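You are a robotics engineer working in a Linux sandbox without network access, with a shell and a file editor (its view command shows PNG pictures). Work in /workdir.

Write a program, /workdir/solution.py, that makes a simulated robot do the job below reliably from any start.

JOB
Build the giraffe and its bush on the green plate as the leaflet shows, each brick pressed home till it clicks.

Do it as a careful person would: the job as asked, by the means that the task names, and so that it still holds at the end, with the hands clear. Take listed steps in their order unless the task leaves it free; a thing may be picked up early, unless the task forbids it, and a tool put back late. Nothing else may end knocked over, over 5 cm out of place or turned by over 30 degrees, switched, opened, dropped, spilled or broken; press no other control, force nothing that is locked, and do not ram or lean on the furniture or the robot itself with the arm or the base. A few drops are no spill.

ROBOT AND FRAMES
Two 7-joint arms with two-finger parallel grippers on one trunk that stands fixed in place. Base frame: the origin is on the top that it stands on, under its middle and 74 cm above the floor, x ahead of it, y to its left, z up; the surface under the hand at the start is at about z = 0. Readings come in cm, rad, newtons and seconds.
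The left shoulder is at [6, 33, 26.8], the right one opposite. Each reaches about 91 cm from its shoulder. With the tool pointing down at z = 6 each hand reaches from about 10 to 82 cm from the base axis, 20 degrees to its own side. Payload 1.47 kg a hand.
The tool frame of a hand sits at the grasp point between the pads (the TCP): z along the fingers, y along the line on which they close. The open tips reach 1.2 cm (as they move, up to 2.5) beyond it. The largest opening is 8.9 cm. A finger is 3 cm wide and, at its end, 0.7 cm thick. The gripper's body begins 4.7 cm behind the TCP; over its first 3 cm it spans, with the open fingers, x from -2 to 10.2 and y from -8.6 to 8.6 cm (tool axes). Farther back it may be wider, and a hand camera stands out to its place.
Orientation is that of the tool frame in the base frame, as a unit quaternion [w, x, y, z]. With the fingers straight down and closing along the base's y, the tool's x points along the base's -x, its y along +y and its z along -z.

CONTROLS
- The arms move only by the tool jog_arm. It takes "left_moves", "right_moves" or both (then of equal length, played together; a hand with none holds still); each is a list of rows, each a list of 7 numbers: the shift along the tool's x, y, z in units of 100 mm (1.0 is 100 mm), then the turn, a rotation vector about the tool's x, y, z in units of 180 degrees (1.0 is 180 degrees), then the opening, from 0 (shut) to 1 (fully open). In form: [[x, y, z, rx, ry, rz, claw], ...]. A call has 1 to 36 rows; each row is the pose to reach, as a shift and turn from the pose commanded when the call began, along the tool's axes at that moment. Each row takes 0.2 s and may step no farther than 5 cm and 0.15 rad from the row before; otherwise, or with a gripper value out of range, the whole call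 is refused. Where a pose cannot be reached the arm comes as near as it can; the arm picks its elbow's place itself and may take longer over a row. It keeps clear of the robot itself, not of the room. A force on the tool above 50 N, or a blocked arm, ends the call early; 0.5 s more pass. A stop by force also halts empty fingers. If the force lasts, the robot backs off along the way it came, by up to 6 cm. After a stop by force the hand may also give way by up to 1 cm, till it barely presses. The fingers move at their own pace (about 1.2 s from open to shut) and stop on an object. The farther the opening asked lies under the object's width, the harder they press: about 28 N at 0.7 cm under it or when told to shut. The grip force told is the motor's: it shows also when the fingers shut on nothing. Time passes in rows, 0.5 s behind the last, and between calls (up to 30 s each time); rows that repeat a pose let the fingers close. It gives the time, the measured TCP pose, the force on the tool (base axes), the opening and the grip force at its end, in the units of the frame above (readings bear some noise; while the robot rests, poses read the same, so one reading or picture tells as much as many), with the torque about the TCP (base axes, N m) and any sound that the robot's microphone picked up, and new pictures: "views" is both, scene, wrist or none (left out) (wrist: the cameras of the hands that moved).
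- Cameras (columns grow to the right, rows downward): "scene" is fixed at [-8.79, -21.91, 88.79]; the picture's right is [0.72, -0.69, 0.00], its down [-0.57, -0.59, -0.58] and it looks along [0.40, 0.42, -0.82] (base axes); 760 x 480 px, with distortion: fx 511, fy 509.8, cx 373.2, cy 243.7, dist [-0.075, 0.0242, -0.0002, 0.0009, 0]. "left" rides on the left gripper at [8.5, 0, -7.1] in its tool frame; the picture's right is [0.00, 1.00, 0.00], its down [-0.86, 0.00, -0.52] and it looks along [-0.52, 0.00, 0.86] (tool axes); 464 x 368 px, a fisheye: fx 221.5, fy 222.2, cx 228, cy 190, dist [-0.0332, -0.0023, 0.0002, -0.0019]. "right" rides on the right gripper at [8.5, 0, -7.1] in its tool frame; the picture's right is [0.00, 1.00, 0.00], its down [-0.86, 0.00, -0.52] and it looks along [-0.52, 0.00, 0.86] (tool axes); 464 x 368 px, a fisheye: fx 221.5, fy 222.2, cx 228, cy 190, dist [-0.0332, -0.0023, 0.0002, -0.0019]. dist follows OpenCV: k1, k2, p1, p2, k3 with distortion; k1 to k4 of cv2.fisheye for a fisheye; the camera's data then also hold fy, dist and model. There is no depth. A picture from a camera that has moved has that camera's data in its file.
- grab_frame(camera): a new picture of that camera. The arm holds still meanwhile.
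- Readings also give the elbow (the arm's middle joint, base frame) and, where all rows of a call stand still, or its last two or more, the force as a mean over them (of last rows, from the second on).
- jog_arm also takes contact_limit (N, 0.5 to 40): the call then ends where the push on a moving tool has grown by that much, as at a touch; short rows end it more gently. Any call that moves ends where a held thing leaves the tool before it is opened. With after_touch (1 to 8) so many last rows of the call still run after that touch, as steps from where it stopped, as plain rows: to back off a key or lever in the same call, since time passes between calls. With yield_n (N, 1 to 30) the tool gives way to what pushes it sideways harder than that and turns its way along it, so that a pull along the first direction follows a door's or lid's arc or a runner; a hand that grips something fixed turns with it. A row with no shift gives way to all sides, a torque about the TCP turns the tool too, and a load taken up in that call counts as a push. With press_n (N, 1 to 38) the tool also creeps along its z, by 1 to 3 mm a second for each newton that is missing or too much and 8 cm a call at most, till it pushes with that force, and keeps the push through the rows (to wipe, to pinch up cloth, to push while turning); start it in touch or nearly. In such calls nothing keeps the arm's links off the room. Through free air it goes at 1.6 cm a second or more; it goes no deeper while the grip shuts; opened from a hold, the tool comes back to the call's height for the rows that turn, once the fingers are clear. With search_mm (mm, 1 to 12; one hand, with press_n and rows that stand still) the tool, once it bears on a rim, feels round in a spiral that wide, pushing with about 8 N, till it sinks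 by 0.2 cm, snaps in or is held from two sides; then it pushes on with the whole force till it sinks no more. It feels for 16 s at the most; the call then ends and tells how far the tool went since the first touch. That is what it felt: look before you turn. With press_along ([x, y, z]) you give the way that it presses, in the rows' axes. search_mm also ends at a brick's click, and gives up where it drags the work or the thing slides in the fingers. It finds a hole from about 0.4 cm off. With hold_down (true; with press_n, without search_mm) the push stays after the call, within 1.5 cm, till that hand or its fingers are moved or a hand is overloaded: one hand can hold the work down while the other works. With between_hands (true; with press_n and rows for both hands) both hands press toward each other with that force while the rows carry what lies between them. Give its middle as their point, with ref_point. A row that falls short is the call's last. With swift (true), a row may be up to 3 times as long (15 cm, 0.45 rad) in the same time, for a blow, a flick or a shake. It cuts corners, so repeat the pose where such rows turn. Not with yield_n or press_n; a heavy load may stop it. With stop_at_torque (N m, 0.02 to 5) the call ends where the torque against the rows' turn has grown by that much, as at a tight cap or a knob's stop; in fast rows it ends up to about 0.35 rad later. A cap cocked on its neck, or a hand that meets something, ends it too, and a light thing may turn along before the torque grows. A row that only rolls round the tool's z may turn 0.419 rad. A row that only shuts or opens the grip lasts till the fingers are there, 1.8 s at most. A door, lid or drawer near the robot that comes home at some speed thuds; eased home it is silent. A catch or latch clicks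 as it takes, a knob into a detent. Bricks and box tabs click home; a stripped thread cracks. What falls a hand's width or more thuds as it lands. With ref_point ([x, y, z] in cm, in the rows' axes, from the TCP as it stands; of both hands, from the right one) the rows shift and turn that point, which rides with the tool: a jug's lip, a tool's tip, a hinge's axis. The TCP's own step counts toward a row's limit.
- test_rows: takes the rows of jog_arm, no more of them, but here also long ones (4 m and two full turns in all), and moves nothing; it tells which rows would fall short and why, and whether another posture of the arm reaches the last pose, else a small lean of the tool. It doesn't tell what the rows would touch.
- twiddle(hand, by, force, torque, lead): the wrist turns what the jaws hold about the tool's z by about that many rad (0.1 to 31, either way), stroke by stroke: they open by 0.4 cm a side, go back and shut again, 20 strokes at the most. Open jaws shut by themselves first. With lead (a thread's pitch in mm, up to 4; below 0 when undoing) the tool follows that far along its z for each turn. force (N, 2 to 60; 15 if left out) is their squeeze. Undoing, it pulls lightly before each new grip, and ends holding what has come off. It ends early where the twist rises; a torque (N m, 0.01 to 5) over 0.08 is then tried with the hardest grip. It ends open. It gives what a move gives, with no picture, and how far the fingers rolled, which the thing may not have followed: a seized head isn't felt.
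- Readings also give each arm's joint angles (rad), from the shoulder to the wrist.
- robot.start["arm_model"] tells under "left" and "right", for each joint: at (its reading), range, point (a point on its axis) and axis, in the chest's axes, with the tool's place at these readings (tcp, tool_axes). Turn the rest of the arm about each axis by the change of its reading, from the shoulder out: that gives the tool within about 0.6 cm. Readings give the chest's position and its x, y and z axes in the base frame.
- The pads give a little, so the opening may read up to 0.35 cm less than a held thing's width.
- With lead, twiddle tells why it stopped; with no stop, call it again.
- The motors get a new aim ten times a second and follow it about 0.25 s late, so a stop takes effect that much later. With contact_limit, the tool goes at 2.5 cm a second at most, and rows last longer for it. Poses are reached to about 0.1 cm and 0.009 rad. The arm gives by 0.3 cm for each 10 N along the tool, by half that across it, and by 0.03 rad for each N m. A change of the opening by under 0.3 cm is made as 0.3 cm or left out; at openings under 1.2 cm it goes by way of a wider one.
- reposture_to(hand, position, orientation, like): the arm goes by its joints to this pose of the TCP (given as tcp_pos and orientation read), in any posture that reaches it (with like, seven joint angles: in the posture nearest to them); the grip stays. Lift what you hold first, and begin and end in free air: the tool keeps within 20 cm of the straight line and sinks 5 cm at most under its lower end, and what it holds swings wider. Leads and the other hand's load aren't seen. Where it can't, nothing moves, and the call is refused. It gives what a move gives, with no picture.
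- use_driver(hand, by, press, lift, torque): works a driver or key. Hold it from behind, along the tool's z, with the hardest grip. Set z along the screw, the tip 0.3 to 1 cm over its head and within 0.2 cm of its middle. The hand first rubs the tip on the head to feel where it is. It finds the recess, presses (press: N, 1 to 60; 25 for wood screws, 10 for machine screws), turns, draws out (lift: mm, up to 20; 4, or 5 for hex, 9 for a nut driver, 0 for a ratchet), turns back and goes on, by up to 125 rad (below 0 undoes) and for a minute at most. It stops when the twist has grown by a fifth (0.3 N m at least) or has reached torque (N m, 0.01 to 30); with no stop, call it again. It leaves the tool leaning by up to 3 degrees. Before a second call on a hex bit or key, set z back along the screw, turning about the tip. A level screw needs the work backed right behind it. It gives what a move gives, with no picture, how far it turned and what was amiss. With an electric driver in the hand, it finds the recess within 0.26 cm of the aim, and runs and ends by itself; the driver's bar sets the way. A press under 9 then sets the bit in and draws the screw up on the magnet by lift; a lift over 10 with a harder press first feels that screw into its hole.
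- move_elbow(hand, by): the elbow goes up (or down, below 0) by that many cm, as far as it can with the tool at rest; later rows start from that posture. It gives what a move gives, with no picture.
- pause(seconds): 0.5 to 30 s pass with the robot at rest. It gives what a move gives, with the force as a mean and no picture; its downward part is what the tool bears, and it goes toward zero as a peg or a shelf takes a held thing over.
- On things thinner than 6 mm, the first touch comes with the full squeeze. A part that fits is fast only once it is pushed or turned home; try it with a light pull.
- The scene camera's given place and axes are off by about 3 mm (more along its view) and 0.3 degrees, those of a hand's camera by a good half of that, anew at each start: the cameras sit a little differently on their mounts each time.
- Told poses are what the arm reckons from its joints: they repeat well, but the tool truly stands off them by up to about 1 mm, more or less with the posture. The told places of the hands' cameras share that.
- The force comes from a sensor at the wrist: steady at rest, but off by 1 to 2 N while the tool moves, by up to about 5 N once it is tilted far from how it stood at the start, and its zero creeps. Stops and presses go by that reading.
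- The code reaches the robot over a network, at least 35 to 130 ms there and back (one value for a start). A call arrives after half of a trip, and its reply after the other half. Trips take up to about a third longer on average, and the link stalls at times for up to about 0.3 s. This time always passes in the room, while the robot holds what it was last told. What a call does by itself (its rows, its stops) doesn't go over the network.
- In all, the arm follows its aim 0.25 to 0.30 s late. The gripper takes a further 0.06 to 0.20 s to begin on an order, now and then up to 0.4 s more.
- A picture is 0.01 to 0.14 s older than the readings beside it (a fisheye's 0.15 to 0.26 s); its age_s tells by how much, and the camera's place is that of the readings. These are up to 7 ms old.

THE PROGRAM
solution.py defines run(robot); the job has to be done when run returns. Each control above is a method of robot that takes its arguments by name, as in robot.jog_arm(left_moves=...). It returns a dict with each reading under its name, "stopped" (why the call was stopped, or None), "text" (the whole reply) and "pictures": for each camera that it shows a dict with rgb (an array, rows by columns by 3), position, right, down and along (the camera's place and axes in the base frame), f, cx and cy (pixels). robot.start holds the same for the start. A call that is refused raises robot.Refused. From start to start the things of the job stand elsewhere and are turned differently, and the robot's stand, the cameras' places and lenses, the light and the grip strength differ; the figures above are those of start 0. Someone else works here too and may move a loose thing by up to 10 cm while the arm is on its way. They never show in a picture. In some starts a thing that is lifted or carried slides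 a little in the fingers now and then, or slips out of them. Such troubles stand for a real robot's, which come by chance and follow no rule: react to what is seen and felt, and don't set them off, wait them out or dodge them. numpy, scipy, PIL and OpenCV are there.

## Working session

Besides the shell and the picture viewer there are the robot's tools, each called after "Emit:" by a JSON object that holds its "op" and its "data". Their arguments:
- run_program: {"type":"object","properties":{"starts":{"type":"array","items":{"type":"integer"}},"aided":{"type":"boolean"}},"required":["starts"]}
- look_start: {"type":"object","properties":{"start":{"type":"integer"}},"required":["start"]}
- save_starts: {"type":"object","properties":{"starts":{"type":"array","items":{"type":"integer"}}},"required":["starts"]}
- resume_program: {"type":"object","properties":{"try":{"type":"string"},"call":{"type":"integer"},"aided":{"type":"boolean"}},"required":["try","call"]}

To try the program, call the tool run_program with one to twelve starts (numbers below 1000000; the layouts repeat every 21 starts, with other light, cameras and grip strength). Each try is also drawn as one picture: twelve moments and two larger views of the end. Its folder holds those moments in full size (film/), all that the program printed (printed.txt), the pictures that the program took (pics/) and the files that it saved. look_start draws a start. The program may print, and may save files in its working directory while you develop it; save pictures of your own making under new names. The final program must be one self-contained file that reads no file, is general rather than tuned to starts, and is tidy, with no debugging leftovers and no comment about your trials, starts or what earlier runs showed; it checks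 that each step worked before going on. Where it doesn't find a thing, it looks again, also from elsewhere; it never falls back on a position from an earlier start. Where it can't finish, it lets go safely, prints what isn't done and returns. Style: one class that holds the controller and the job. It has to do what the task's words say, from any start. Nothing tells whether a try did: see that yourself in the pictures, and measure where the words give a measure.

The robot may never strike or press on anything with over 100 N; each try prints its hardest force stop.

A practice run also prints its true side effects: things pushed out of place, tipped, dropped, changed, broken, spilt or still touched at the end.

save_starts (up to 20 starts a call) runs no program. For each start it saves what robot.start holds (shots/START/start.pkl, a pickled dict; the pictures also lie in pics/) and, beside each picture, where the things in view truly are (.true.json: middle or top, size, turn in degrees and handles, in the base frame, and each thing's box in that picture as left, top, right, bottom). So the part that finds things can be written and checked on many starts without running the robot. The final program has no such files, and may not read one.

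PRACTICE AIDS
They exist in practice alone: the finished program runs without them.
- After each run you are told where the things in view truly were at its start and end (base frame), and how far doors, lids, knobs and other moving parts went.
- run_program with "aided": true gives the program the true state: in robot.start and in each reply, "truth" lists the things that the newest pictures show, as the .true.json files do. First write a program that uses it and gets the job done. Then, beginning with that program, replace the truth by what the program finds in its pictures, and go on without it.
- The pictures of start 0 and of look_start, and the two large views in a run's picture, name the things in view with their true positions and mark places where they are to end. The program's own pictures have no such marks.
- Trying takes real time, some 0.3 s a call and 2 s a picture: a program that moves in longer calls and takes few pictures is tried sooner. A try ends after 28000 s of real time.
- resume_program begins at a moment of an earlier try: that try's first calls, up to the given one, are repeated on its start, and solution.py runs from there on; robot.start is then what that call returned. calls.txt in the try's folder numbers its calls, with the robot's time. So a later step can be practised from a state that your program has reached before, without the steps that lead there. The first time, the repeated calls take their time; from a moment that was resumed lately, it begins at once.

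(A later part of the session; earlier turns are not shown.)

```bash
cd /workdir; ls runs | tail -12; wc -l src/*.py; cat tv.sh; ./tv.sh runs/035_start332 170 | tail -70
```

```text
034_start327
034_start328
034_start329
034_start330
034_start331
034_start332
035_start327
035_start330
035_start331
035_start332
035_start333
035_start334
    97 src/00_head.py
   128 src/10_geom.py
    87 src/15_view.py
   109 src/20_fit.py
   381 src/30_find.py
   234 src/40_motion.py
   239 src/50_plan.py
   591 src/60_job.py
  1866 total
#!/bin/sh
# compact trace view: tv.sh dir [width]
grep -v -e ' strays ' -e 'the force on the tool changed' -e ' set_down$' $1/trace.txt | sed -e 's/array//g; s/  */ /g; s/\[ /[/g' | cut -c1-${2:-150} | awk '{k=$0; gsub(/[#0-9.\-]+/,"",k); if(k==p){n++; if(n<2)print} else {if(n>=2)print "   ...x" n+1; n=0; print}; p=k}'
 #701 aim [-0.02 0. 0.77] [-0.09 0.07 -0.01] held [-0.19 -0.01 3.07] (0.66, 0.56)
 #702 rub dz -0.01 rad -0.09 tan -0.02 F [-2.1 0.6 5.5]
 #703 aim [0.03 -0.06 0.74] [-0.09 0.06 0.02] held [-0.19 -0.01 3.07] (0.66, 0.58)
 #704 rub dz -0.03 rad -0.10 tan -0.02 F [-1.2 0.8 5.5]
 #705 aim [0. -0.03 0.75] [-0.09 0.06 -0.14] held [-0.2 -0.01 3.07] (0.66, 0.58)
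 #706 rub dz -0.02 rad -0.06 tan 0.01 F [-1.2 1.2 5.1]
 #707 aim [0.01 0.06 0.81] [-0.09 0.06 -0.01] held [-0.21 -0.01 3.07] (0.66, 0.57)
 #708 rub dz -0.02 rad -0.08 tan -0.00 F [-1.2 1. 5.3]
 #709 aim [-0.01 0.02 0.72] [-0.09 0.06 0.01] held [-0.2 -0.01 3.07] (0.66, 0.55)
 #710 rub dz -0.03 rad -0.06 tan -0.02 F [-1.3 0.5 5.5]
 #711 aim [0.06 0.02 0.74] [-0.09 0.06 0.07] held [-0.21 -0.01 3.07] (0.66, 0.57)
!! #711 plug: RuntimeError('the brick does not find the studs')
 #711 RECOVER
 #712 lifts_model False
 #722 gather {('brown', '1x1 round'): ([24.5, 7.5, 0. ])}
 #722 look_at [35.01 20.23 0.03] (12, 20, 30)
#728 t1108.4 cpu104 STEP 15 brown 1x1 round
 #728 gather {('brown', '1x1 round'): ([24.5, 7.5, 0. ])}
 #732 move left b1x1 round [24.69 7.26 0. ] tilt0.0 m1.98 rg19 r32 psi-6 p0 gap3.1 cost0.8 r26 psi43 p0
 #741 t1128.3 None ['heard: thud'] [29.12 19.59 25.14] F [-0.3, 0.7, 0.1] gap 2.48
 #741 FORCED SLIP brown 1x1 round at [28.96 18.33 25.23]
!! #742 move: RuntimeError('the brick has slipped out of the fingers')
 #742 RECOVER
#755 survey plate [27.04 19.31] 15 leaflet [41.5 12.5] ['b1x1 round', 'b1x1 round?', 'b1x1 round?']
 #755 gather {('brown', '1x1 round'): ([29.14, 19.58, 0. ])}
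 #755 look_at [37.66 26.42 0.06] (12, 20, 30)
 #762 look_at [-7.93 -88.45 0. ] (12, 20, 30)
#762 t1178.0 cpu118 STEP 15 brown 1x1 round
 #762 gather {('brown', '1x1 round'): ([29.14, 19.58, 0. ])}
!! #762 fetch: RuntimeError('no brown 1x1 round brick is to be found or got at')
 #762 RECOVER
 #764 gather {('brown', '1x1 round'): ([29.14, 19.58, 0. ])}
#764 t1182.3 cpu122 STEP 15 brown 1x1 round
 #764 gather {('brown', '1x1 round'): ([29.14, 19.58, 0. ])}
!! #764 fetch: RuntimeError('no brown 1x1 round brick is to be found or got at')
 #764 RECOVER
 #766 gather {('brown', '1x1 round'): ([29.14, 19.58, 0. ])}
#766 t1188.2 cpu126 STEP 15 brown 1x1 round
 #766 gather {('brown', '1x1 round'): ([29.14, 19.58, 0. ])}
!! #766 fetch: RuntimeError('no brown 1x1 round brick is to be found or got at')
 #766 RECOVER
 #768 gather {('brown', '1x1 round'): ([29.14, 19.58, 0. ])}
#768 t1193.7 cpu130 STEP 15 brown 1x1 round
 #768 gather {('brown', '1x1 round'): ([29.14, 19.58, 0. ])}
!! #768 fetch: RuntimeError('no brown 1x1 round brick is to be found or got at')
 #768 RECOVER
#780 survey plate [27.05 19.23] 14 leaflet [41.5 12.5] ['b1x1 round?']
 #780 gather {('brown', '1x1 round'): ([29.14, 19.58, 0. ])}
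 #780 look_at [38.37 26.62 0.04] (12, 20, 30)
#787 t1247.0 cpu141 STEP 15 brown 1x1 round
 #787 gather {('brown', '1x1 round'): ([29.14, 19.58, 0. ])}
!! #787 fetch: RuntimeError('no brown 1x1 round brick is to be found or got at')
 #787 RECOVER
 #789 gather {('brown', '1x1 round'): ([29.14, 19.58, 0. ])}
#789 t1252.9 cpu145 STEP 15 brown 1x1 round
 #789 gather {('brown', '1x1 round'): ([29.14, 19.58, 0. ])}
!! #789 fetch: RuntimeError('no brown 1x1 round brick is to be found or got at')
 #789 RECOVER
 #791 gather {('brown', '1x1 round'): ([29.14, 19.58, 0. ])}
#791 t1259.3 cpu149 STEP 15 brown 1x1 round
 #791 gather {('brown', '1x1 round'): ([29.14, 19.58, 0. ])}
!! #791 fetch: RuntimeError('no brown 1x1 round brick is to be found or got at')
 #791 RECOVER
 #793 gather {('brown', '1x1 round'): ([29.14, 19.58, 0. ])}
#793 t1265.1 cpu153 STEP 15 brown 1x1 round
 #793 gather {('brown', '1x1 round'): ([29.14, 19.58, 0. ])}
!! #793 fetch: RuntimeError('no brown 1x1 round brick is to be found or got at')
 #793 RECOVER
 #795 look_at [27.12 19.41 0. ] (35.0,)
END built 15 calls 805 t 1283.7 cpu 158
```

```bash
cd /workdir; ./tv.sh runs/035_start332 170 | grep -n -e SLIP -e '!!' -e STEP -e survey | head -60; cat runs/035_start332/printed.txt | tail -20; ls runs/035_start332 | head -30; ls runs/035_start332/film
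```

```text
1:#11 survey plate [21.34 20.25] 16 leaflet [41.5 12.5] ['b1x1 round', 'b1x1 round', 'b2x2', 'b2x2', 'l2x2 round', 'o2x2', 'o2x2', 'o2x2', 'y2x2', 'y2x2', 'y2x2', 'y2x2', '
4:#26 t64.7 cpu5 STEP 0 lime 2x2 round
13:#68 t120.9 cpu8 STEP 1 brown 2x2
15:!! #76 take: RuntimeError("the fingers did not close on the brick's sides")
18:#78 t134.5 cpu10 STEP 1 brown 2x2
27:#116 t192.3 cpu12 STEP 2 brown 2x2
36:#164 t257.0 cpu15 STEP 3 yellow 2x2
44:#186 t287.6 cpu16 STEP 4 yellow 2x2
52:#210 t321.6 cpu17 STEP 5 yellow 2x6
60:#237 t357.4 cpu18 STEP 6 yellow 2x2 slope
68:#260 t389.7 cpu19 STEP 7 orange 2x2
76:#284 t422.7 cpu21 STEP 8 yellow 2x2
84:#310 t459.0 cpu22 STEP 9 yellow 2x2 slope
107:#412 t599.9 cpu31 STEP 10 orange 2x2
116:#441 t640.3 cpu33 STEP 11 yellow 2x2
124:#466 t678.0 cpu37 STEP 12 orange 2x2
133:#503 t734.6 cpu44 STEP 13 yellow 2x3
135: #514 FORCED SLIP yellow 2x3 at [13.11 5.53 9.64]
136:!! #515 move: RuntimeError('the brick has slipped out of the fingers')
142:#553 t817.4 cpu57 STEP 13 yellow 2x3
151:#582 t861.1 cpu60 STEP 14 yellow 2x3 slope
159:#609 t897.9 cpu62 STEP 15 brown 1x1 round
161: #620 FORCED SLIP brown 1x1 round at [30.53 34.9 15.23]
162:!! #621 move: RuntimeError('the brick has slipped out of the fingers')
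166:#628 t925.4 cpu69 STEP 15 brown 1x1 round
169: #639 FORCED SLIP brown 1x1 round at [34.4 36.64 12.48]
170:!! #640 move: RuntimeError('the brick has slipped out of the fingers')
176:#658 t964.9 cpu76 STEP 15 brown 1x1 round
204:!! #711 plug: RuntimeError('the brick does not find the studs')
209:#728 t1108.4 cpu104 STEP 15 brown 1x1 round
213: #741 FORCED SLIP brown 1x1 round at [28.96 18.33 25.23]
214:!! #742 move: RuntimeError('the brick has slipped out of the fingers')
216:#755 survey plate [27.04 19.31] 15 leaflet [41.5 12.5] ['b1x1 round', 'b1x1 round?', 'b1x1 round?']
220:#762 t1178.0 cpu118 STEP 15 brown 1x1 round
222:!! #762 fetch: RuntimeError('no brown 1x1 round brick is to be found or got at')
225:#764 t1182.3 cpu122 STEP 15 brown 1x1 round
227:!! #764 fetch: RuntimeError('no brown 1x1 round brick is to be found or got at')
230:#766 t1188.2 cpu126 STEP 15 brown 1x1 round
232:!! #766 fetch: RuntimeError('no brown 1x1 round brick is to be found or got at')
235:#768 t1193.7 cpu130 STEP 15 brown 1x1 round
237:!! #768 fetch: RuntimeError('no brown 1x1 round brick is to be found or got at')
239:#780 survey plate [27.05 19.23] 14 leaflet [41.5 12.5] ['b1x1 round?']
242:#787 t1247.0 cpu141 STEP 15 brown 1x1 round
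244:!! #787 fetch: RuntimeError('no brown 1x1 round brick is to be found or got at')
247:#789 t1252.9 cpu145 STEP 15 brown 1x1 round
249:!! #789 fetch: RuntimeError('no brown 1x1 round brick is to be found or got at')
252:#791 t1259.3 cpu149 STEP 15 brown 1x1 round
254:!! #791 fetch: RuntimeError('no brown 1x1 round brick is to be found or got at')
257:#793 t1265.1 cpu153 STEP 15 brown 1x1 round
259:!! #793 fetch: RuntimeError('no brown 1x1 round brick is to be found or got at')
cast
Not built: brick 16, the brown 1x1 round
Not built: brick 17, the brown 1x1 round
END built 15 calls 805 t 1283.7 cpu 158 setbacks 14
calls.txt
film
film.png
log00.pkl
log01.pkl
log02.pkl
pics
printed.txt
solution.py
trace.txt
00_0s.png
01_51s.png
02_86s.png
03_142s.png
04_201s.png
05_310s.png
06_429s.png
07_619s.png
08_725s.png
09_898s.png
10_1051s.png
11_1284s.png
```

```bash
cd /workdir; cat src/00_head.py src/10_geom.py src/15_view.py src/20_fit.py
```

```text
"""Builds the brick giraffe and its bush on the green plate.

Lengths are in cm, angles in rad, and a pose is a 4 x 4 matrix. A brick's frame
lies in the middle of its underside, z through the studs, x along its length
(downhill on a sloped brick).
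"""
from itertools import chain, islice, product
from types import SimpleNamespace as Record

import cv2
import numpy as np
from scipy import ndimage
from scipy.spatial.transform import Rotation

PITCH, LAYER, PLATE = 1.6, 1.92, 0.64
STUD_HEIGHT, STUD_RADIUS, STUD_BORE = 0.44, 0.47, 0.30
PLAY, LIP, WALL = 0.015, 0.5, 0.28

# Studs along, studs across, form.
SHAPES = {
    "plate": (8, 6, "box"), "2x2": (2, 2, "box"), "2x3": (3, 2, "box"), "2x6": (6, 2, "box"),
    "2x2 slope": (2, 2, "slope"), "2x3 slope": (3, 2, "slope"),
    "2x2 round": (2, 2, "round"), "1x1 round": (1, 1, "round"),
}
KINDS = {
    "green": ["plate"], "lime": ["2x2 round"], "orange": ["2x2"], "brown": ["2x2", "1x1 round"],
    "yellow": ["2x2", "2x2 slope", "2x3", "2x3 slope", "2x6"],
}

# The leaflet's steps in their order: colour, kind, middle on the plate (in studs), layer, quarter turns.
STEPS = [
    ("lime", "2x2 round", 0, -2, 0, 0), ("brown", "2x2", -2, 1, 0, 0), ("brown", "2x2", 2, 1, 0, 0),
    ("yellow", "2x2", -2, 1, 1, 0), ("yellow", "2x2", 2, 1, 1, 0),
    ("yellow", "2x6", 0, 1, 2, 0),
    ("yellow", "2x2 slope", -2, 1, 3, 2), ("orange", "2x2", 0, 1, 3, 0), ("yellow", "2x2", 2, 1, 3, 0),
    ("yellow", "2x2 slope", 0, 1, 4, 2), ("orange", "2x2", 2, 1, 4, 0),
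    ("yellow", "2x2", 2, 1, 5, 0), ("orange", "2x2", 2, 1, 6, 0),
    ("yellow", "2x3", 2.5, 1, 7, 0),
    ("yellow", "2x3 slope", 2.5, 1, 8, 0),
    ("brown", "1x1 round", 1.5, 0.5, 9, 0), ("brown", "1x1 round", 1.5, 1.5, 9, 0),
]
LEAFLET_WIDTH, LEAFLET_DEPTH, LEAFLET_RIDGE, LEAFLET_HEIGHT = 42.0, 19.3, 14.4, 26.5

SHOULDERS = {"left": np.array([6.0, 33.0, 0.0]), "right": np.array([6.0, -33.0, 0.0])}
SIDES = {"left": 1, "right": -1}
FULL_GAP, MAX_TWIST, PAD = 8.89, 2.85, 1.6
PARK_HEIGHT, SURVEY_HEIGHT, PICK_HOVER, PLACE_HOVER, PLACE_NEAR = 37.0, 32.0, 6.5, 4.2, 0.75
SURVEY_RADII = (36.0, 29.0, 44.0)
NEAR = 25.0  # the range up to which a sighting is exact enough to grip by
ARM_LEAN = 0.4  # how far the arm gives outward for each cm that it gives upward
HELD_OFFSET = (0.055, -0.01, 0)  # how much nearer to the camera a held brick is than its outline makes it seem
ON_STUDS = 0.37  # how high over its seat the tool stays while the brick stands on top of the studs
TRAVEL = 0.33  # how far it sinks from there at the least, on its way home
DRAG_FORCE, FIRM_FORCE, HELD_FORCE, TAMP_FORCES = 6.0, 15.0, 25.0, (30.0, 40.0)
RUB = 0.1 * np.array([(0, 0), (1, 0), (1, 1), (0, 0), (-1, -1), (-1, 0), (0, 0), (1, -1), (0, -1), (0, 0),
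                      (0, 1), (-1, 1), (0, 0), (0, 0)])
SEARCH = 0.15 * np.array([(0, 0), (-1, 0.3), (0.8, 0), (-0.3, 1), (-0.3, -1), (-1.5, 0.7), (-1.5, -0.7), (1.3, 0.7),
                          (1.3, -0.7), (-2.3, 0)])
PITCH_RANGE = np.radians([-33, 57])  # how far the fingers can lean with their tips on the table
# Ways to take a brick that is awkward to get at: the fingers' pitch and their shift along the brick.
LEANS = list(product(np.radians([0, -15, 20, -25, -33, 35, 47, 57]), (0, 0.45, -0.45, 0.9, -0.9, 1.35, -1.35)))
ASKEW = (0, -0.35, 0.35, -0.7, 0.7, -2.75, 2.75)  # twists at which the fingers may turn a brick square as they shut
# Ways to put the finger tips on a thing to slide it: twist, pitch and roll.
DRAG_LEANS = [(twist, pitch, 0) for twist in (0, 1.0, -1.0) for pitch in (0, -0.3, -0.55)] + [
    (side * twist, 0, side * roll) for side in (1, -1) for twist in (1.57, 1.25, 1.9) for roll in (0.65, 0.75, 0.85)]
MAX_SETBACKS = 12  # in a row, with no brick built between them


class GiraffeBuilder:
    def __init__(self, robot):
        self.robot, self.reply = robot, robot.start
        self.nudges = [self.pose(nudge[:3], nudge[3:]) for nudge in 1e-4 * np.eye(6)]
        self.shapes = {name: self.make_shape(name) for name in SHAPES}
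        self.slots = [Record(colour=colour, shape=self.shapes[name],
                             place=self.pose([x * PITCH, y * PITCH, PLATE + layer * LAYER], [0, 0, turns * np.pi / 2]))
                      for colour, name, x, y, layer, turns in STEPS]
        self.mounts = {}  # each hand camera's pose in its tool frame
        self.table_tints = {}  # how the table looks to each of them
        self.aims = {hand: self.tool(hand) for hand in SIDES}  # the tool poses last asked for
        self.gaps = {hand: FULL_GAP for hand in SIDES}  # the openings last asked for
        self.clicks = 0  # how many were heard since the held brick came over its slot
        self.bias = {hand: np.zeros(2) for hand in SIDES}  # how far from where they were seen the studs were felt
        self.rest = np.zeros(3)  # the force that the working hand last read in free air
        self.hand = "left"  # the hand at work; the other one is parked
        self.held = None  # the brick in that hand, with its pose in the tool frame
        self.plate = None  # the plate's pose
        self.failed = []  # hands and tool poses that were tried in vain
        self.built = []  # the slots that are filled
        self.bricks = []  # the loose bricks
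        self.handled = None  # the colour and kind of the brick that the fingers last went for
        self.upset = {}  # where bricks of a colour and kind may have fallen or tipped over
        self.visited = []  # doubtful places that had a closer look since a brick was last touched
        self.surveys = 0
        self.leaflet = None  # the pose of the middle of its front edge, x pointing behind it
        self.furniture = np.zeros((0, 3))  # points on what rises beside the table
        self.table = np.zeros((0, 2))  # places where things were found, so that there is table between them

    # ---------------------------------------------------------------- geometry

    @staticmethod
    def pose(place=(0, 0, 0), turn=(0, 0, 0)):
        """The pose with that origin and that rotation vector."""
        pose = np.eye(4)
        pose[:3, :3] = cv2.Rodrigues(np.array(turn, float))[0]
        pose[:3, 3] = place
        return pose

    @staticmethod
    def carry(pose, points):
        """Points of a pose's frame, in the frame around it."""
        return np.asarray(points) @ pose[:3, :3].T + pose[:3, 3]

    @staticmethod
    def within(pose, points):
        """Points of the frame around a pose, in the pose's frame."""
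        return (np.asarray(points) - pose[:3, 3]) @ pose[:3, :3]

    @staticmethod
    def wrap(angle):
        return (angle + np.pi) % (2 * np.pi) - np.pi

    @staticmethod
    def yaw(pose):
        return np.arctan2(pose[1, 0], pose[0, 0])

    def spun(self, pose, angle):
        """A pose turned about its own z."""
        return pose @ self.pose(turn=[0, 0, angle])

    def raised(self, tool, height):
        """A tool pose drawn up, and back where the fingers lean."""
        return self.pose(height * np.r_[-tool[:2, 2], 1]) @ tool

    def flat(self, pose):
        """A pose set level on the table."""
        return self.pose([*pose[:2, 3], 0], [0, 0, self.yaw(pose)])

    @staticmethod
    def between(start, goal):
        """The shift and the rotation vector from one pose to another, in the first one's axes."""
        change = np.linalg.inv(start) @ goal
        return change[:3, 3], Rotation.from_matrix(change[:3, :3]).as_rotvec()

    @staticmethod
    def line(a, b, weight=1.0, step=0.2):
        """Edge samples (point, tangent, weight) along a line, short of its ends."""
        a, b = np.array(a, float), np.array(b, float)
        length = np.linalg.norm(b - a)
        along = np.linspace(0.14, length - 0.14, max(2, int(length / step)))[:, None]
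        tangent = (b - a) / length
        return np.hstack([a + along * tangent, np.tile([*tangent, weight], (len(along), 1))])

    @staticmethod
    def ring(middle, radius, count, weight=1.0):
        """Edge samples round a level circle."""
        angle = (np.arange(count) + 0.5) * 2 * np.pi / count
        cos, sin, zero = np.cos(angle), np.sin(angle), np.zeros(count)
        return np.c_[middle + radius * np.c_[cos, sin, zero], -sin, cos, zero, zero + weight]

    def cylinder(self, radius, top, weight=1.0):
        """The edges, corners and bounding planes of an upright cylinder."""
        edges = np.vstack([self.ring([0, 0, z], radius, int(30.7 * radius), weight) for z in (0, top)])
        planes = [[*normal, radius] for normal in self.ring([0, 0, 0], 1, 32)[:, :3]] + [[0, 0, 1, top], [0, 0, -1, 0]]
        return Record(form="round", half=np.array([radius] * 2), top=top, studs=np.zeros((0, 3)), edges=edges,
                      corners=edges[:, :3], planes=np.array(planes), hollow=self.ring([0, 0, 0], radius - WALL, 24))

    def prism(self, x, y, top, form):
        """The same for a plain or a sloped block."""
        profile = [(-x, 0), (x, 0), (x, top), (-x, top)]
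        if form == "slope":
            profile[2:3] = [(x, LIP), (PITCH - PLAY - x, top)]
        edges, planes = [], [[0, 1, 0, y], [0, -1, 0, y]]
        for (ax, az), (bx, bz) in zip(profile, profile[1:] + profile[:1]):
            edges += [self.line((ax, side, az), (bx, side, bz)) for side in (-y, y)]
            edges.append(self.line((ax, -y, az), (ax, y, az)))
            normal = np.array([bz - az, 0, ax - bx]) / np.hypot(bz - az, ax - bx)
            planes.append([*normal, normal @ (ax, 0, az)])
        inner = np.array([[1, 1, 0], [-1, 1, 0], [-1, -1, 0], [1, -1, 0]]) * [x - WALL, y - WALL, 0]
        return Record(form=form, half=np.array([x, y]), top=top, edges=np.vstack(edges), planes=np.array(planes),
                      corners=np.array([(px, side, pz) for px, pz in profile for side in (-y, y)]),
                      hollow=np.vstack([self.line(inner[i - 1], inner[i]) for i in range(4)]))

    def make_shape(self, name):
        """One kind of brick as it stands upright, with the ways in which it can lie after a fall."""
        long, wide, form = SHAPES[name]
        x, y = long * PITCH / 2 - PLAY, wide * PITCH / 2 - PLAY
        top = PLATE if name == "plate" else LAYER
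        shape = self.cylinder(x, top) if form == "round" else self.prism(x, y, top, form)
        shape.name, shape.kind, shape.twins = name, shape, 1 if form == "slope" else 4 if long == wide else 2
        shape.studs = np.array([[(i - (long - 1) / 2) * PITCH, (j - (wide - 1) / 2) * PITCH, top + STUD_HEIGHT]
                                for i in range(1 if form == "slope" else long) for j in range(wide)])
        rims = np.vstack([self.ring(stud, STUD_RADIUS, 10)[:, :3] for stud in shape.studs])
        waist = [self.ring([0, 0, share * top], x, 16)[:, :3] for share in (0.25, 0.5, 0.75) if form == "round"]
        shape.outline = np.vstack([shape.corners, rims])
        shape.skin = np.vstack([shape.corners, rims[::2], shape.edges[::2, :3], *waist])
        shape.edges = np.vstack([shape.edges] + [self.ring(stud, STUD_BORE, 10, 0.3) for stud in shape.studs])
        shape.ups = np.array([[0.0, 0, 1]])
        downs = [(0, 0, -1), (0, 0, 1), (1, 0, 0)] + [(0, 1, 0)] * (long > wide) + [(1, 1, 0)] * (name == "2x2 round")
        if form == "slope":
            downs[1:] = (-1, 0, 0), (0, 1, 0), (0, -1, 0), (top + STUD_HEIGHT - LIP, 0, x - shape.studs[0, 0] - STUD_RADIUS)
        shape.fallen = [self.lay(shape, np.array(down) / np.linalg.norm(down)) for down in downs]
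        return shape

    def lay(self, shape, down):
        """A shape as it lies when that direction of its own points down; x runs the way its studs point.

        Its ups are the directions of which one has to be turned upward next, to get it on its feet.
        """
        on_side = abs(down[2]) < 1
        ahead = [0, 0, 1] - down[2] * down if on_side else np.array([1.0, 0, 0])
        ahead /= np.linalg.norm(ahead)
        lie = np.eye(4)
        lie[:3, :3] = ahead, np.cross(ahead, down), -down
        outline = self.carry(lie, shape.outline)
        low, high = outline.min(0), outline.max(0)
        lie[:3, 3] = -np.r_[(low + high)[:2] / 2, low[2]]
        ups = lie[None, :3, 2]
        if down[2] == 1 or (on_side and high[1] - low[1] > FULL_GAP):
            ups = np.array([[0, 1, 0], [0, -1, 0], [1, 0, 0], [-1, 0, 0]])
        body = Record(**{**vars(shape), "edges": np.vstack([shape.edges, shape.hollow]), "studs": np.zeros((0, 3))})
        stud = self.cylinder(STUD_RADIUS, STUD_HEIGHT, 0.4)
        return Record(name=shape.name, kind=shape, form="box" if on_side and shape.form == "round" else shape.form,
                      lie=lie, ups=ups, half=(high - low)[:2] / 2, top=high[2] - low[2], twins=1 if on_side else shape.twins,
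                      parts=[(body, lie)] + [(stud, lie @ self.pose(top - [0, 0, STUD_HEIGHT])) for top in shape.studs],
                      **{key: self.carry(lie, getattr(shape, key)) for key in ("corners", "outline", "skin")})
    # -------------------------------------------------- gripper and hand camera

    @staticmethod
    def tip(gap):
        """How far the finger tips reach beyond the TCP at this opening."""
        return np.sqrt(5.5 ** 2 - (gap / 2 - 0.9) ** 2) - 3.0

    def gripper_boxes(self, gap):
        """Low and high corners, in the tool frame, of boxes round the fingers and then the body."""
        tip, inner = self.tip(gap), gap / 2
        finger = np.array([[[-1.6, inner, tip - 2.0], [1.6, inner + 0.75, tip]],
                           [[-1.6, inner, -4.7], [1.6, inner + 1.35, tip - 0.45]],
                           [[-1.9, inner, -4.7], [1.9, inner + 2.0, tip - 3.9]],
                           [[-1.9, inner, -4.7], [1.9, min(inner + 4.3, 8.6), tip - 5.0]]])
        span = min(max(inner + 4.3, 6.4), 8.6)
        body = [[[-2.2, -span, -8.0], [2.2, span, -4.7]], [[0, -3.5, -11.0], [11.0, 3.5, -4.7]],
                [[-5.0, -6.0, -32.0], [5.0, 6.0, -7.7]]]
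        return np.vstack([finger, np.sort(finger * [1, -1, 1], axis=1), body])

    @staticmethod
    def box_corners(boxes):
        return np.array([list(product(*box.T)) for box in boxes])

    def finger_edges(self, gap):
        """The outline of the finger ends as the hand's camera sees it."""
        tip, edges = self.tip(gap) - 0.21, []
        for side in (-1, 1):
            pad, back = side * (gap / 2 + 0.02), side * (gap / 2 + 0.7)
            edges += [self.line((-1.46, pad, tip - 0.3), (-1.46, pad, tip - 2.4)),
                      self.line((-1.1, pad, tip), (1.0, pad, tip)),
                      self.line((1.6, back, tip - 0.2), (1.6, back, tip - 1.6)),
                      self.line((1.58, pad + side * 0.08, tip - 0.1), (1.58, back - side * 0.1, tip - 0.1), 2, 0.12)]
        return np.vstack(edges)

    @staticmethod
    def told_tool(reply, hand):
        """The tool's pose in a reply."""
        w, x, y, z = reply[hand + "_orientation"]
        tool = np.eye(4)
        tool[:3, :3], tool[:3, 3] = Rotation.from_quat([x, y, z, w]).as_matrix(), reply[hand + "_tcp_pos"]
        return tool

    def make_view(self, reply, hand):
        """A hand camera's picture with its geometry and the part of it that the gripper leaves clear."""
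        picture, tool = reply["pictures"][hand], self.told_tool(reply, hand)
        if hand not in self.mounts:
            axes = Rotation.from_matrix(np.c_[picture["right"], picture["down"], picture["along"]])
            self.mounts[hand] = np.linalg.inv(tool) @ self.pose(picture["position"], axes.as_rotvec())
        rgb = np.asarray(picture["rgb"], np.float32)
        view = Record(tool=tool, eye=tool @ self.mounts[hand], gap=reply[hand + "_finger_gap"], clock=reply["clock"],
                      smooth=cv2.GaussianBlur(rgb, (0, 0), 0.6), dist=np.array(picture["dist"]),
                      focal=np.array([picture["f"], picture["fy"]]), centre=np.array([picture["cx"], picture["cy"]]))
        covered = np.ones(rgb.shape[:2], np.uint8)
        cv2.circle(covered, tuple(np.int32(view.centre)), int(view.focal[0]), 0, -1)
        covered[:2] = covered[int(self.project(view, self.carry(tool, [1.9, 0, -4.4]))[1]):] = 1
        for corners in self.box_corners(self.gripper_boxes(view.gap)[:8]):
            self.paint(covered, self.project(view, self.carry(tool, corners)))
        view.clear = 1 - cv2.dilate(covered, np.ones((3, 3), np.uint8))
        red, green, blue = np.moveaxis(np.log(view.smooth + 6), 2, 0)
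        view.tint = np.dstack([green - red, blue - green, red])
        if hand in self.table_tints:
            view.colours = self.sort_colours(view, self.table_tints[hand])
        soft = np.log(view.smooth + 25)
        view.relief = np.linalg.norm(soft - cv2.medianBlur(soft, 5), axis=2) + 1e-4
        return view

    @staticmethod
    def paint(mask, pixels, value=1):
        """Fills the convex hull of these pixels."""
        cv2.fillConvexPoly(mask, cv2.convexHull(np.int32(np.round(pixels * 16))), value, cv2.LINE_8, 4)
        return mask

    def calibrate(self, hand, replies):
        """Learns where a camera sits, from the fingers in its pictures, and what tint it gives the table between the arms."""
        table = np.array(list(product(range(12, 36), range(-28, 29), [0])))
        fits, tints = [], []
        for view in (self.make_view(reply, hand) for reply in replies):
            pixels, edges = self.project(view, table), self.finger_edges(view.gap)
            near = np.linalg.norm(table - view.eye[:3, 3], axis=1) < 1.4 * view.eye[2, 3] + 5
            tints.append(self.sample(view.tint, pixels[near & (self.sample(view.clear, pixels) > 0.5)]))
            for depth in (-0.5, 0, 0.5):
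                fit = self.fit(view, view.tool @ self.pose([0, 0, depth]), lambda pose: edges,
                               [0.5] * 3 + [1e-4] * 3, (8, 6, 4, 2.5, 1.5, 1.5))
                fits.append((fit.score, self.within(view.tool, fit.pose[:3, 3])))
        best = max(score for score, _ in fits)
        self.mounts[hand][:3, 3] -= np.median([shift for score, shift in fits if score > best - 0.1], axis=0)
        self.table_tints[hand] = np.median(np.vstack(tints), axis=0)
    # ------------------------------------------------- fitting models to edges

    def project(self, view, points):
        """Where points of the base frame lie in a hand camera's picture."""
        seen = self.within(view.eye, points)
        aside = np.hypot(seen[..., 0], seen[..., 1]) + 1e-9
        angle = np.minimum(np.arctan2(aside, seen[..., 2]), 1.5)
        radius = angle * np.polyval([*view.dist[::-1], 1], angle ** 2)
        return seen[..., :2] * (radius / aside)[..., None] * view.focal + view.centre

    def back_project(self, view, pixels, height):
        """Where the rays of these pixels meet a level plane."""
        flat = (np.asarray(pixels, float) - view.centre) / view.focal
        radius = np.linalg.norm(flat, axis=-1, keepdims=True) + 1e-9
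        angle = radius
        for _ in range(6):
            angle = radius / np.polyval([*view.dist[::-1], 1], np.minimum(angle, 1.4) ** 2)
        ray = np.concatenate([flat / radius * np.sin(angle), np.cos(angle)], -1) @ view.eye[:3, :3].T
        return view.eye[:3, 3] + ray * (height - view.eye[2, 3]) / np.minimum(ray[..., 2:], -1e-3)

    @staticmethod
    def sample(image, pixels, mode=cv2.INTER_NEAREST):
        """An image's values at pixels given in an array of any shape; zero outside."""
        flat = pixels.reshape(-1, 2).astype(np.float32)
        grid = np.vstack([flat, np.zeros((1024 - len(flat) % 1024, 2), np.float32)]).reshape(-1, 1024, 2)
        values = cv2.remap(image, grid, None, mode).reshape(-1, *image.shape[2:])
        return values[:len(flat)].reshape(pixels.shape[:-1] + image.shape[2:])

    def hidden(self, view, points, shape, pose):
        """Which points a brick hides from the camera."""
        start = self.within(pose, points)
        way = self.within(pose, view.eye[:3, 3]) - start
        room = shape.planes[:, 3] - 0.012 - start @ shape.planes[:, :3].T
        rate = way @ shape.planes[:, :3].T + 1e-12
        enter = np.where(rate < 0, room / rate, 0).max(1)
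        leave = np.where(rate > 0, room / rate, 1).min(1)
        hidden = np.maximum(enter, 0) < leave
        for share in (0.02, 0.5, 0.95):
            along = (shape.top + share * STUD_HEIGHT - start[:, 2]) / (way[:, 2] + 1e-12)
            crossing = start[:, :2] + along[:, None] * way[:, :2]
            apart = np.linalg.norm(crossing[:, None] - shape.studs[:, :2], axis=2).min(1, initial=9)
            hidden |= (along > 0) & (along < 1) & (apart < STUD_RADIUS + 0.05)
        return hidden

    def visible_edges(self, view, pose, parts, others, clear):
        """The edge samples of parts (shape, pose within pose) that the view shows."""
        found = []
        for shape, place in parts:
            edges = shape.edges
            if shape.form == "round":
                eye = self.within(pose @ place, view.eye[:3, 3])
                spread = np.arccos(min(1, shape.half[0] / (np.hypot(*eye[:2]) + 1e-9)))
                for angle in np.arctan2(eye[1], eye[0]) + np.array([-spread, spread]):
                    foot = shape.half[0] * np.array([np.cos(angle), np.sin(angle), 0])
                    edges = np.vstack([edges, self.line(foot, foot + [0, 0, shape.top], edges[0, 6])])
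            found.append(np.c_[self.carry(place, edges[:, :3]), edges[:, 3:6] @ place[:3, :3].T, edges[:, 6]])
        edges = np.vstack(found)
        edges = edges[self.sample(clear, self.project(view, self.carry(pose, edges[:, :3]))) > 0]
        for shape, place in [(shape, pose @ place) for shape, place in parts] + list(others):
            edges = edges[~self.hidden(view, self.carry(pose, edges[:, :3]), shape, place)]
        return edges

    def match_edges(self, view, pose, edges, reach):
        """For each sample: pixels to the nearest edge, its strength, and how the pose moves the sample."""
        pixels = self.project(view, self.carry(pose, edges[:, :3]))
        along = self.project(view, self.carry(pose, edges[:, :3] + 0.01 * edges[:, 3:6])) - pixels
        scale = np.linalg.norm(along, axis=1, keepdims=True) + 1e-9
        along /= scale
        across = along[:, ::-1] * [1, -1]
        steps = np.arange(-reach - 1, reach + 1.1, 0.5)
        probes = pixels[:, None] + steps[:, None] * across[:, None]
        profile = sum(self.sample(view.smooth, probes + shift * along[:, None], cv2.INTER_CUBIC)
                      for shift in (-0.7, 0, 0.7)) / 3
        slope = np.linalg.norm(profile[:, 2:] - profile[:, :-2], axis=2)
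        before, here, after = slope[:, :-2], slope[:, 1:-1], slope[:, 2:]
        steps = steps[2:-2]
        merit = (here > before) * (here >= after) * here / (here + 25) / (1 + (steps / reach) ** 2)
        best = np.arange(len(edges)), merit.argmax(1)
        bend = np.minimum(before[best] - 2 * here[best] + after[best], -1e-6)
        miss = steps[best[1]] + np.clip(0.25 * (before[best] - after[best]) / bend, -0.25, 0.25)
        strength = (merit[best] > 0) * here[best] ** 2 / (here[best] ** 2 + 36)
        moves = np.stack([((self.project(view, self.carry(pose @ nudge, edges[:, :3])) - pixels) * across).sum(1)
                          for nudge in self.nudges], 1) / 1e-4
        return miss, strength, np.minimum(1, scale[:, 0] / 0.06), moves

    def fit(self, view, guess, edges_at, spread, reaches=(4, 2.5, 1.5, 1.5)):
        """Moves a model from guess onto the picture's edges.

        spread tells how far it may be off along and about its own axes. Gives the pose,
        the share of its edges that were found and the number of samples in sight.
        """
        stiffness = np.diag(1 / np.square(spread))
        change, pose, score, edges = np.zeros(6), guess, 0.0, []
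        for reach in reaches:
            edges = edges_at(pose)
            if len(edges) < 12:
                return Record(pose=guess, score=0.0, count=0)
            miss, strength, size, moves = self.match_edges(view, pose, edges, reach)
            worth = edges[:, 6] * size
            step = np.zeros(6)
            for width in reach * np.array([0.8, 0.5, 0.3, 0.25]):
                weight = worth * strength / (1 + ((miss - moves @ step) / width) ** 2) ** 2
                step = np.linalg.solve(moves.T @ (moves * weight[:, None]) + stiffness,
                                       moves.T @ (weight * miss) - stiffness @ change)
            change += step
            pose = guess @ self.pose(change[:3], change[3:])
            score = np.average(strength * np.exp(-((miss - moves @ step) / 0.7) ** 2), weights=worth)
        return Record(pose=pose, score=score, count=len(edges))
```

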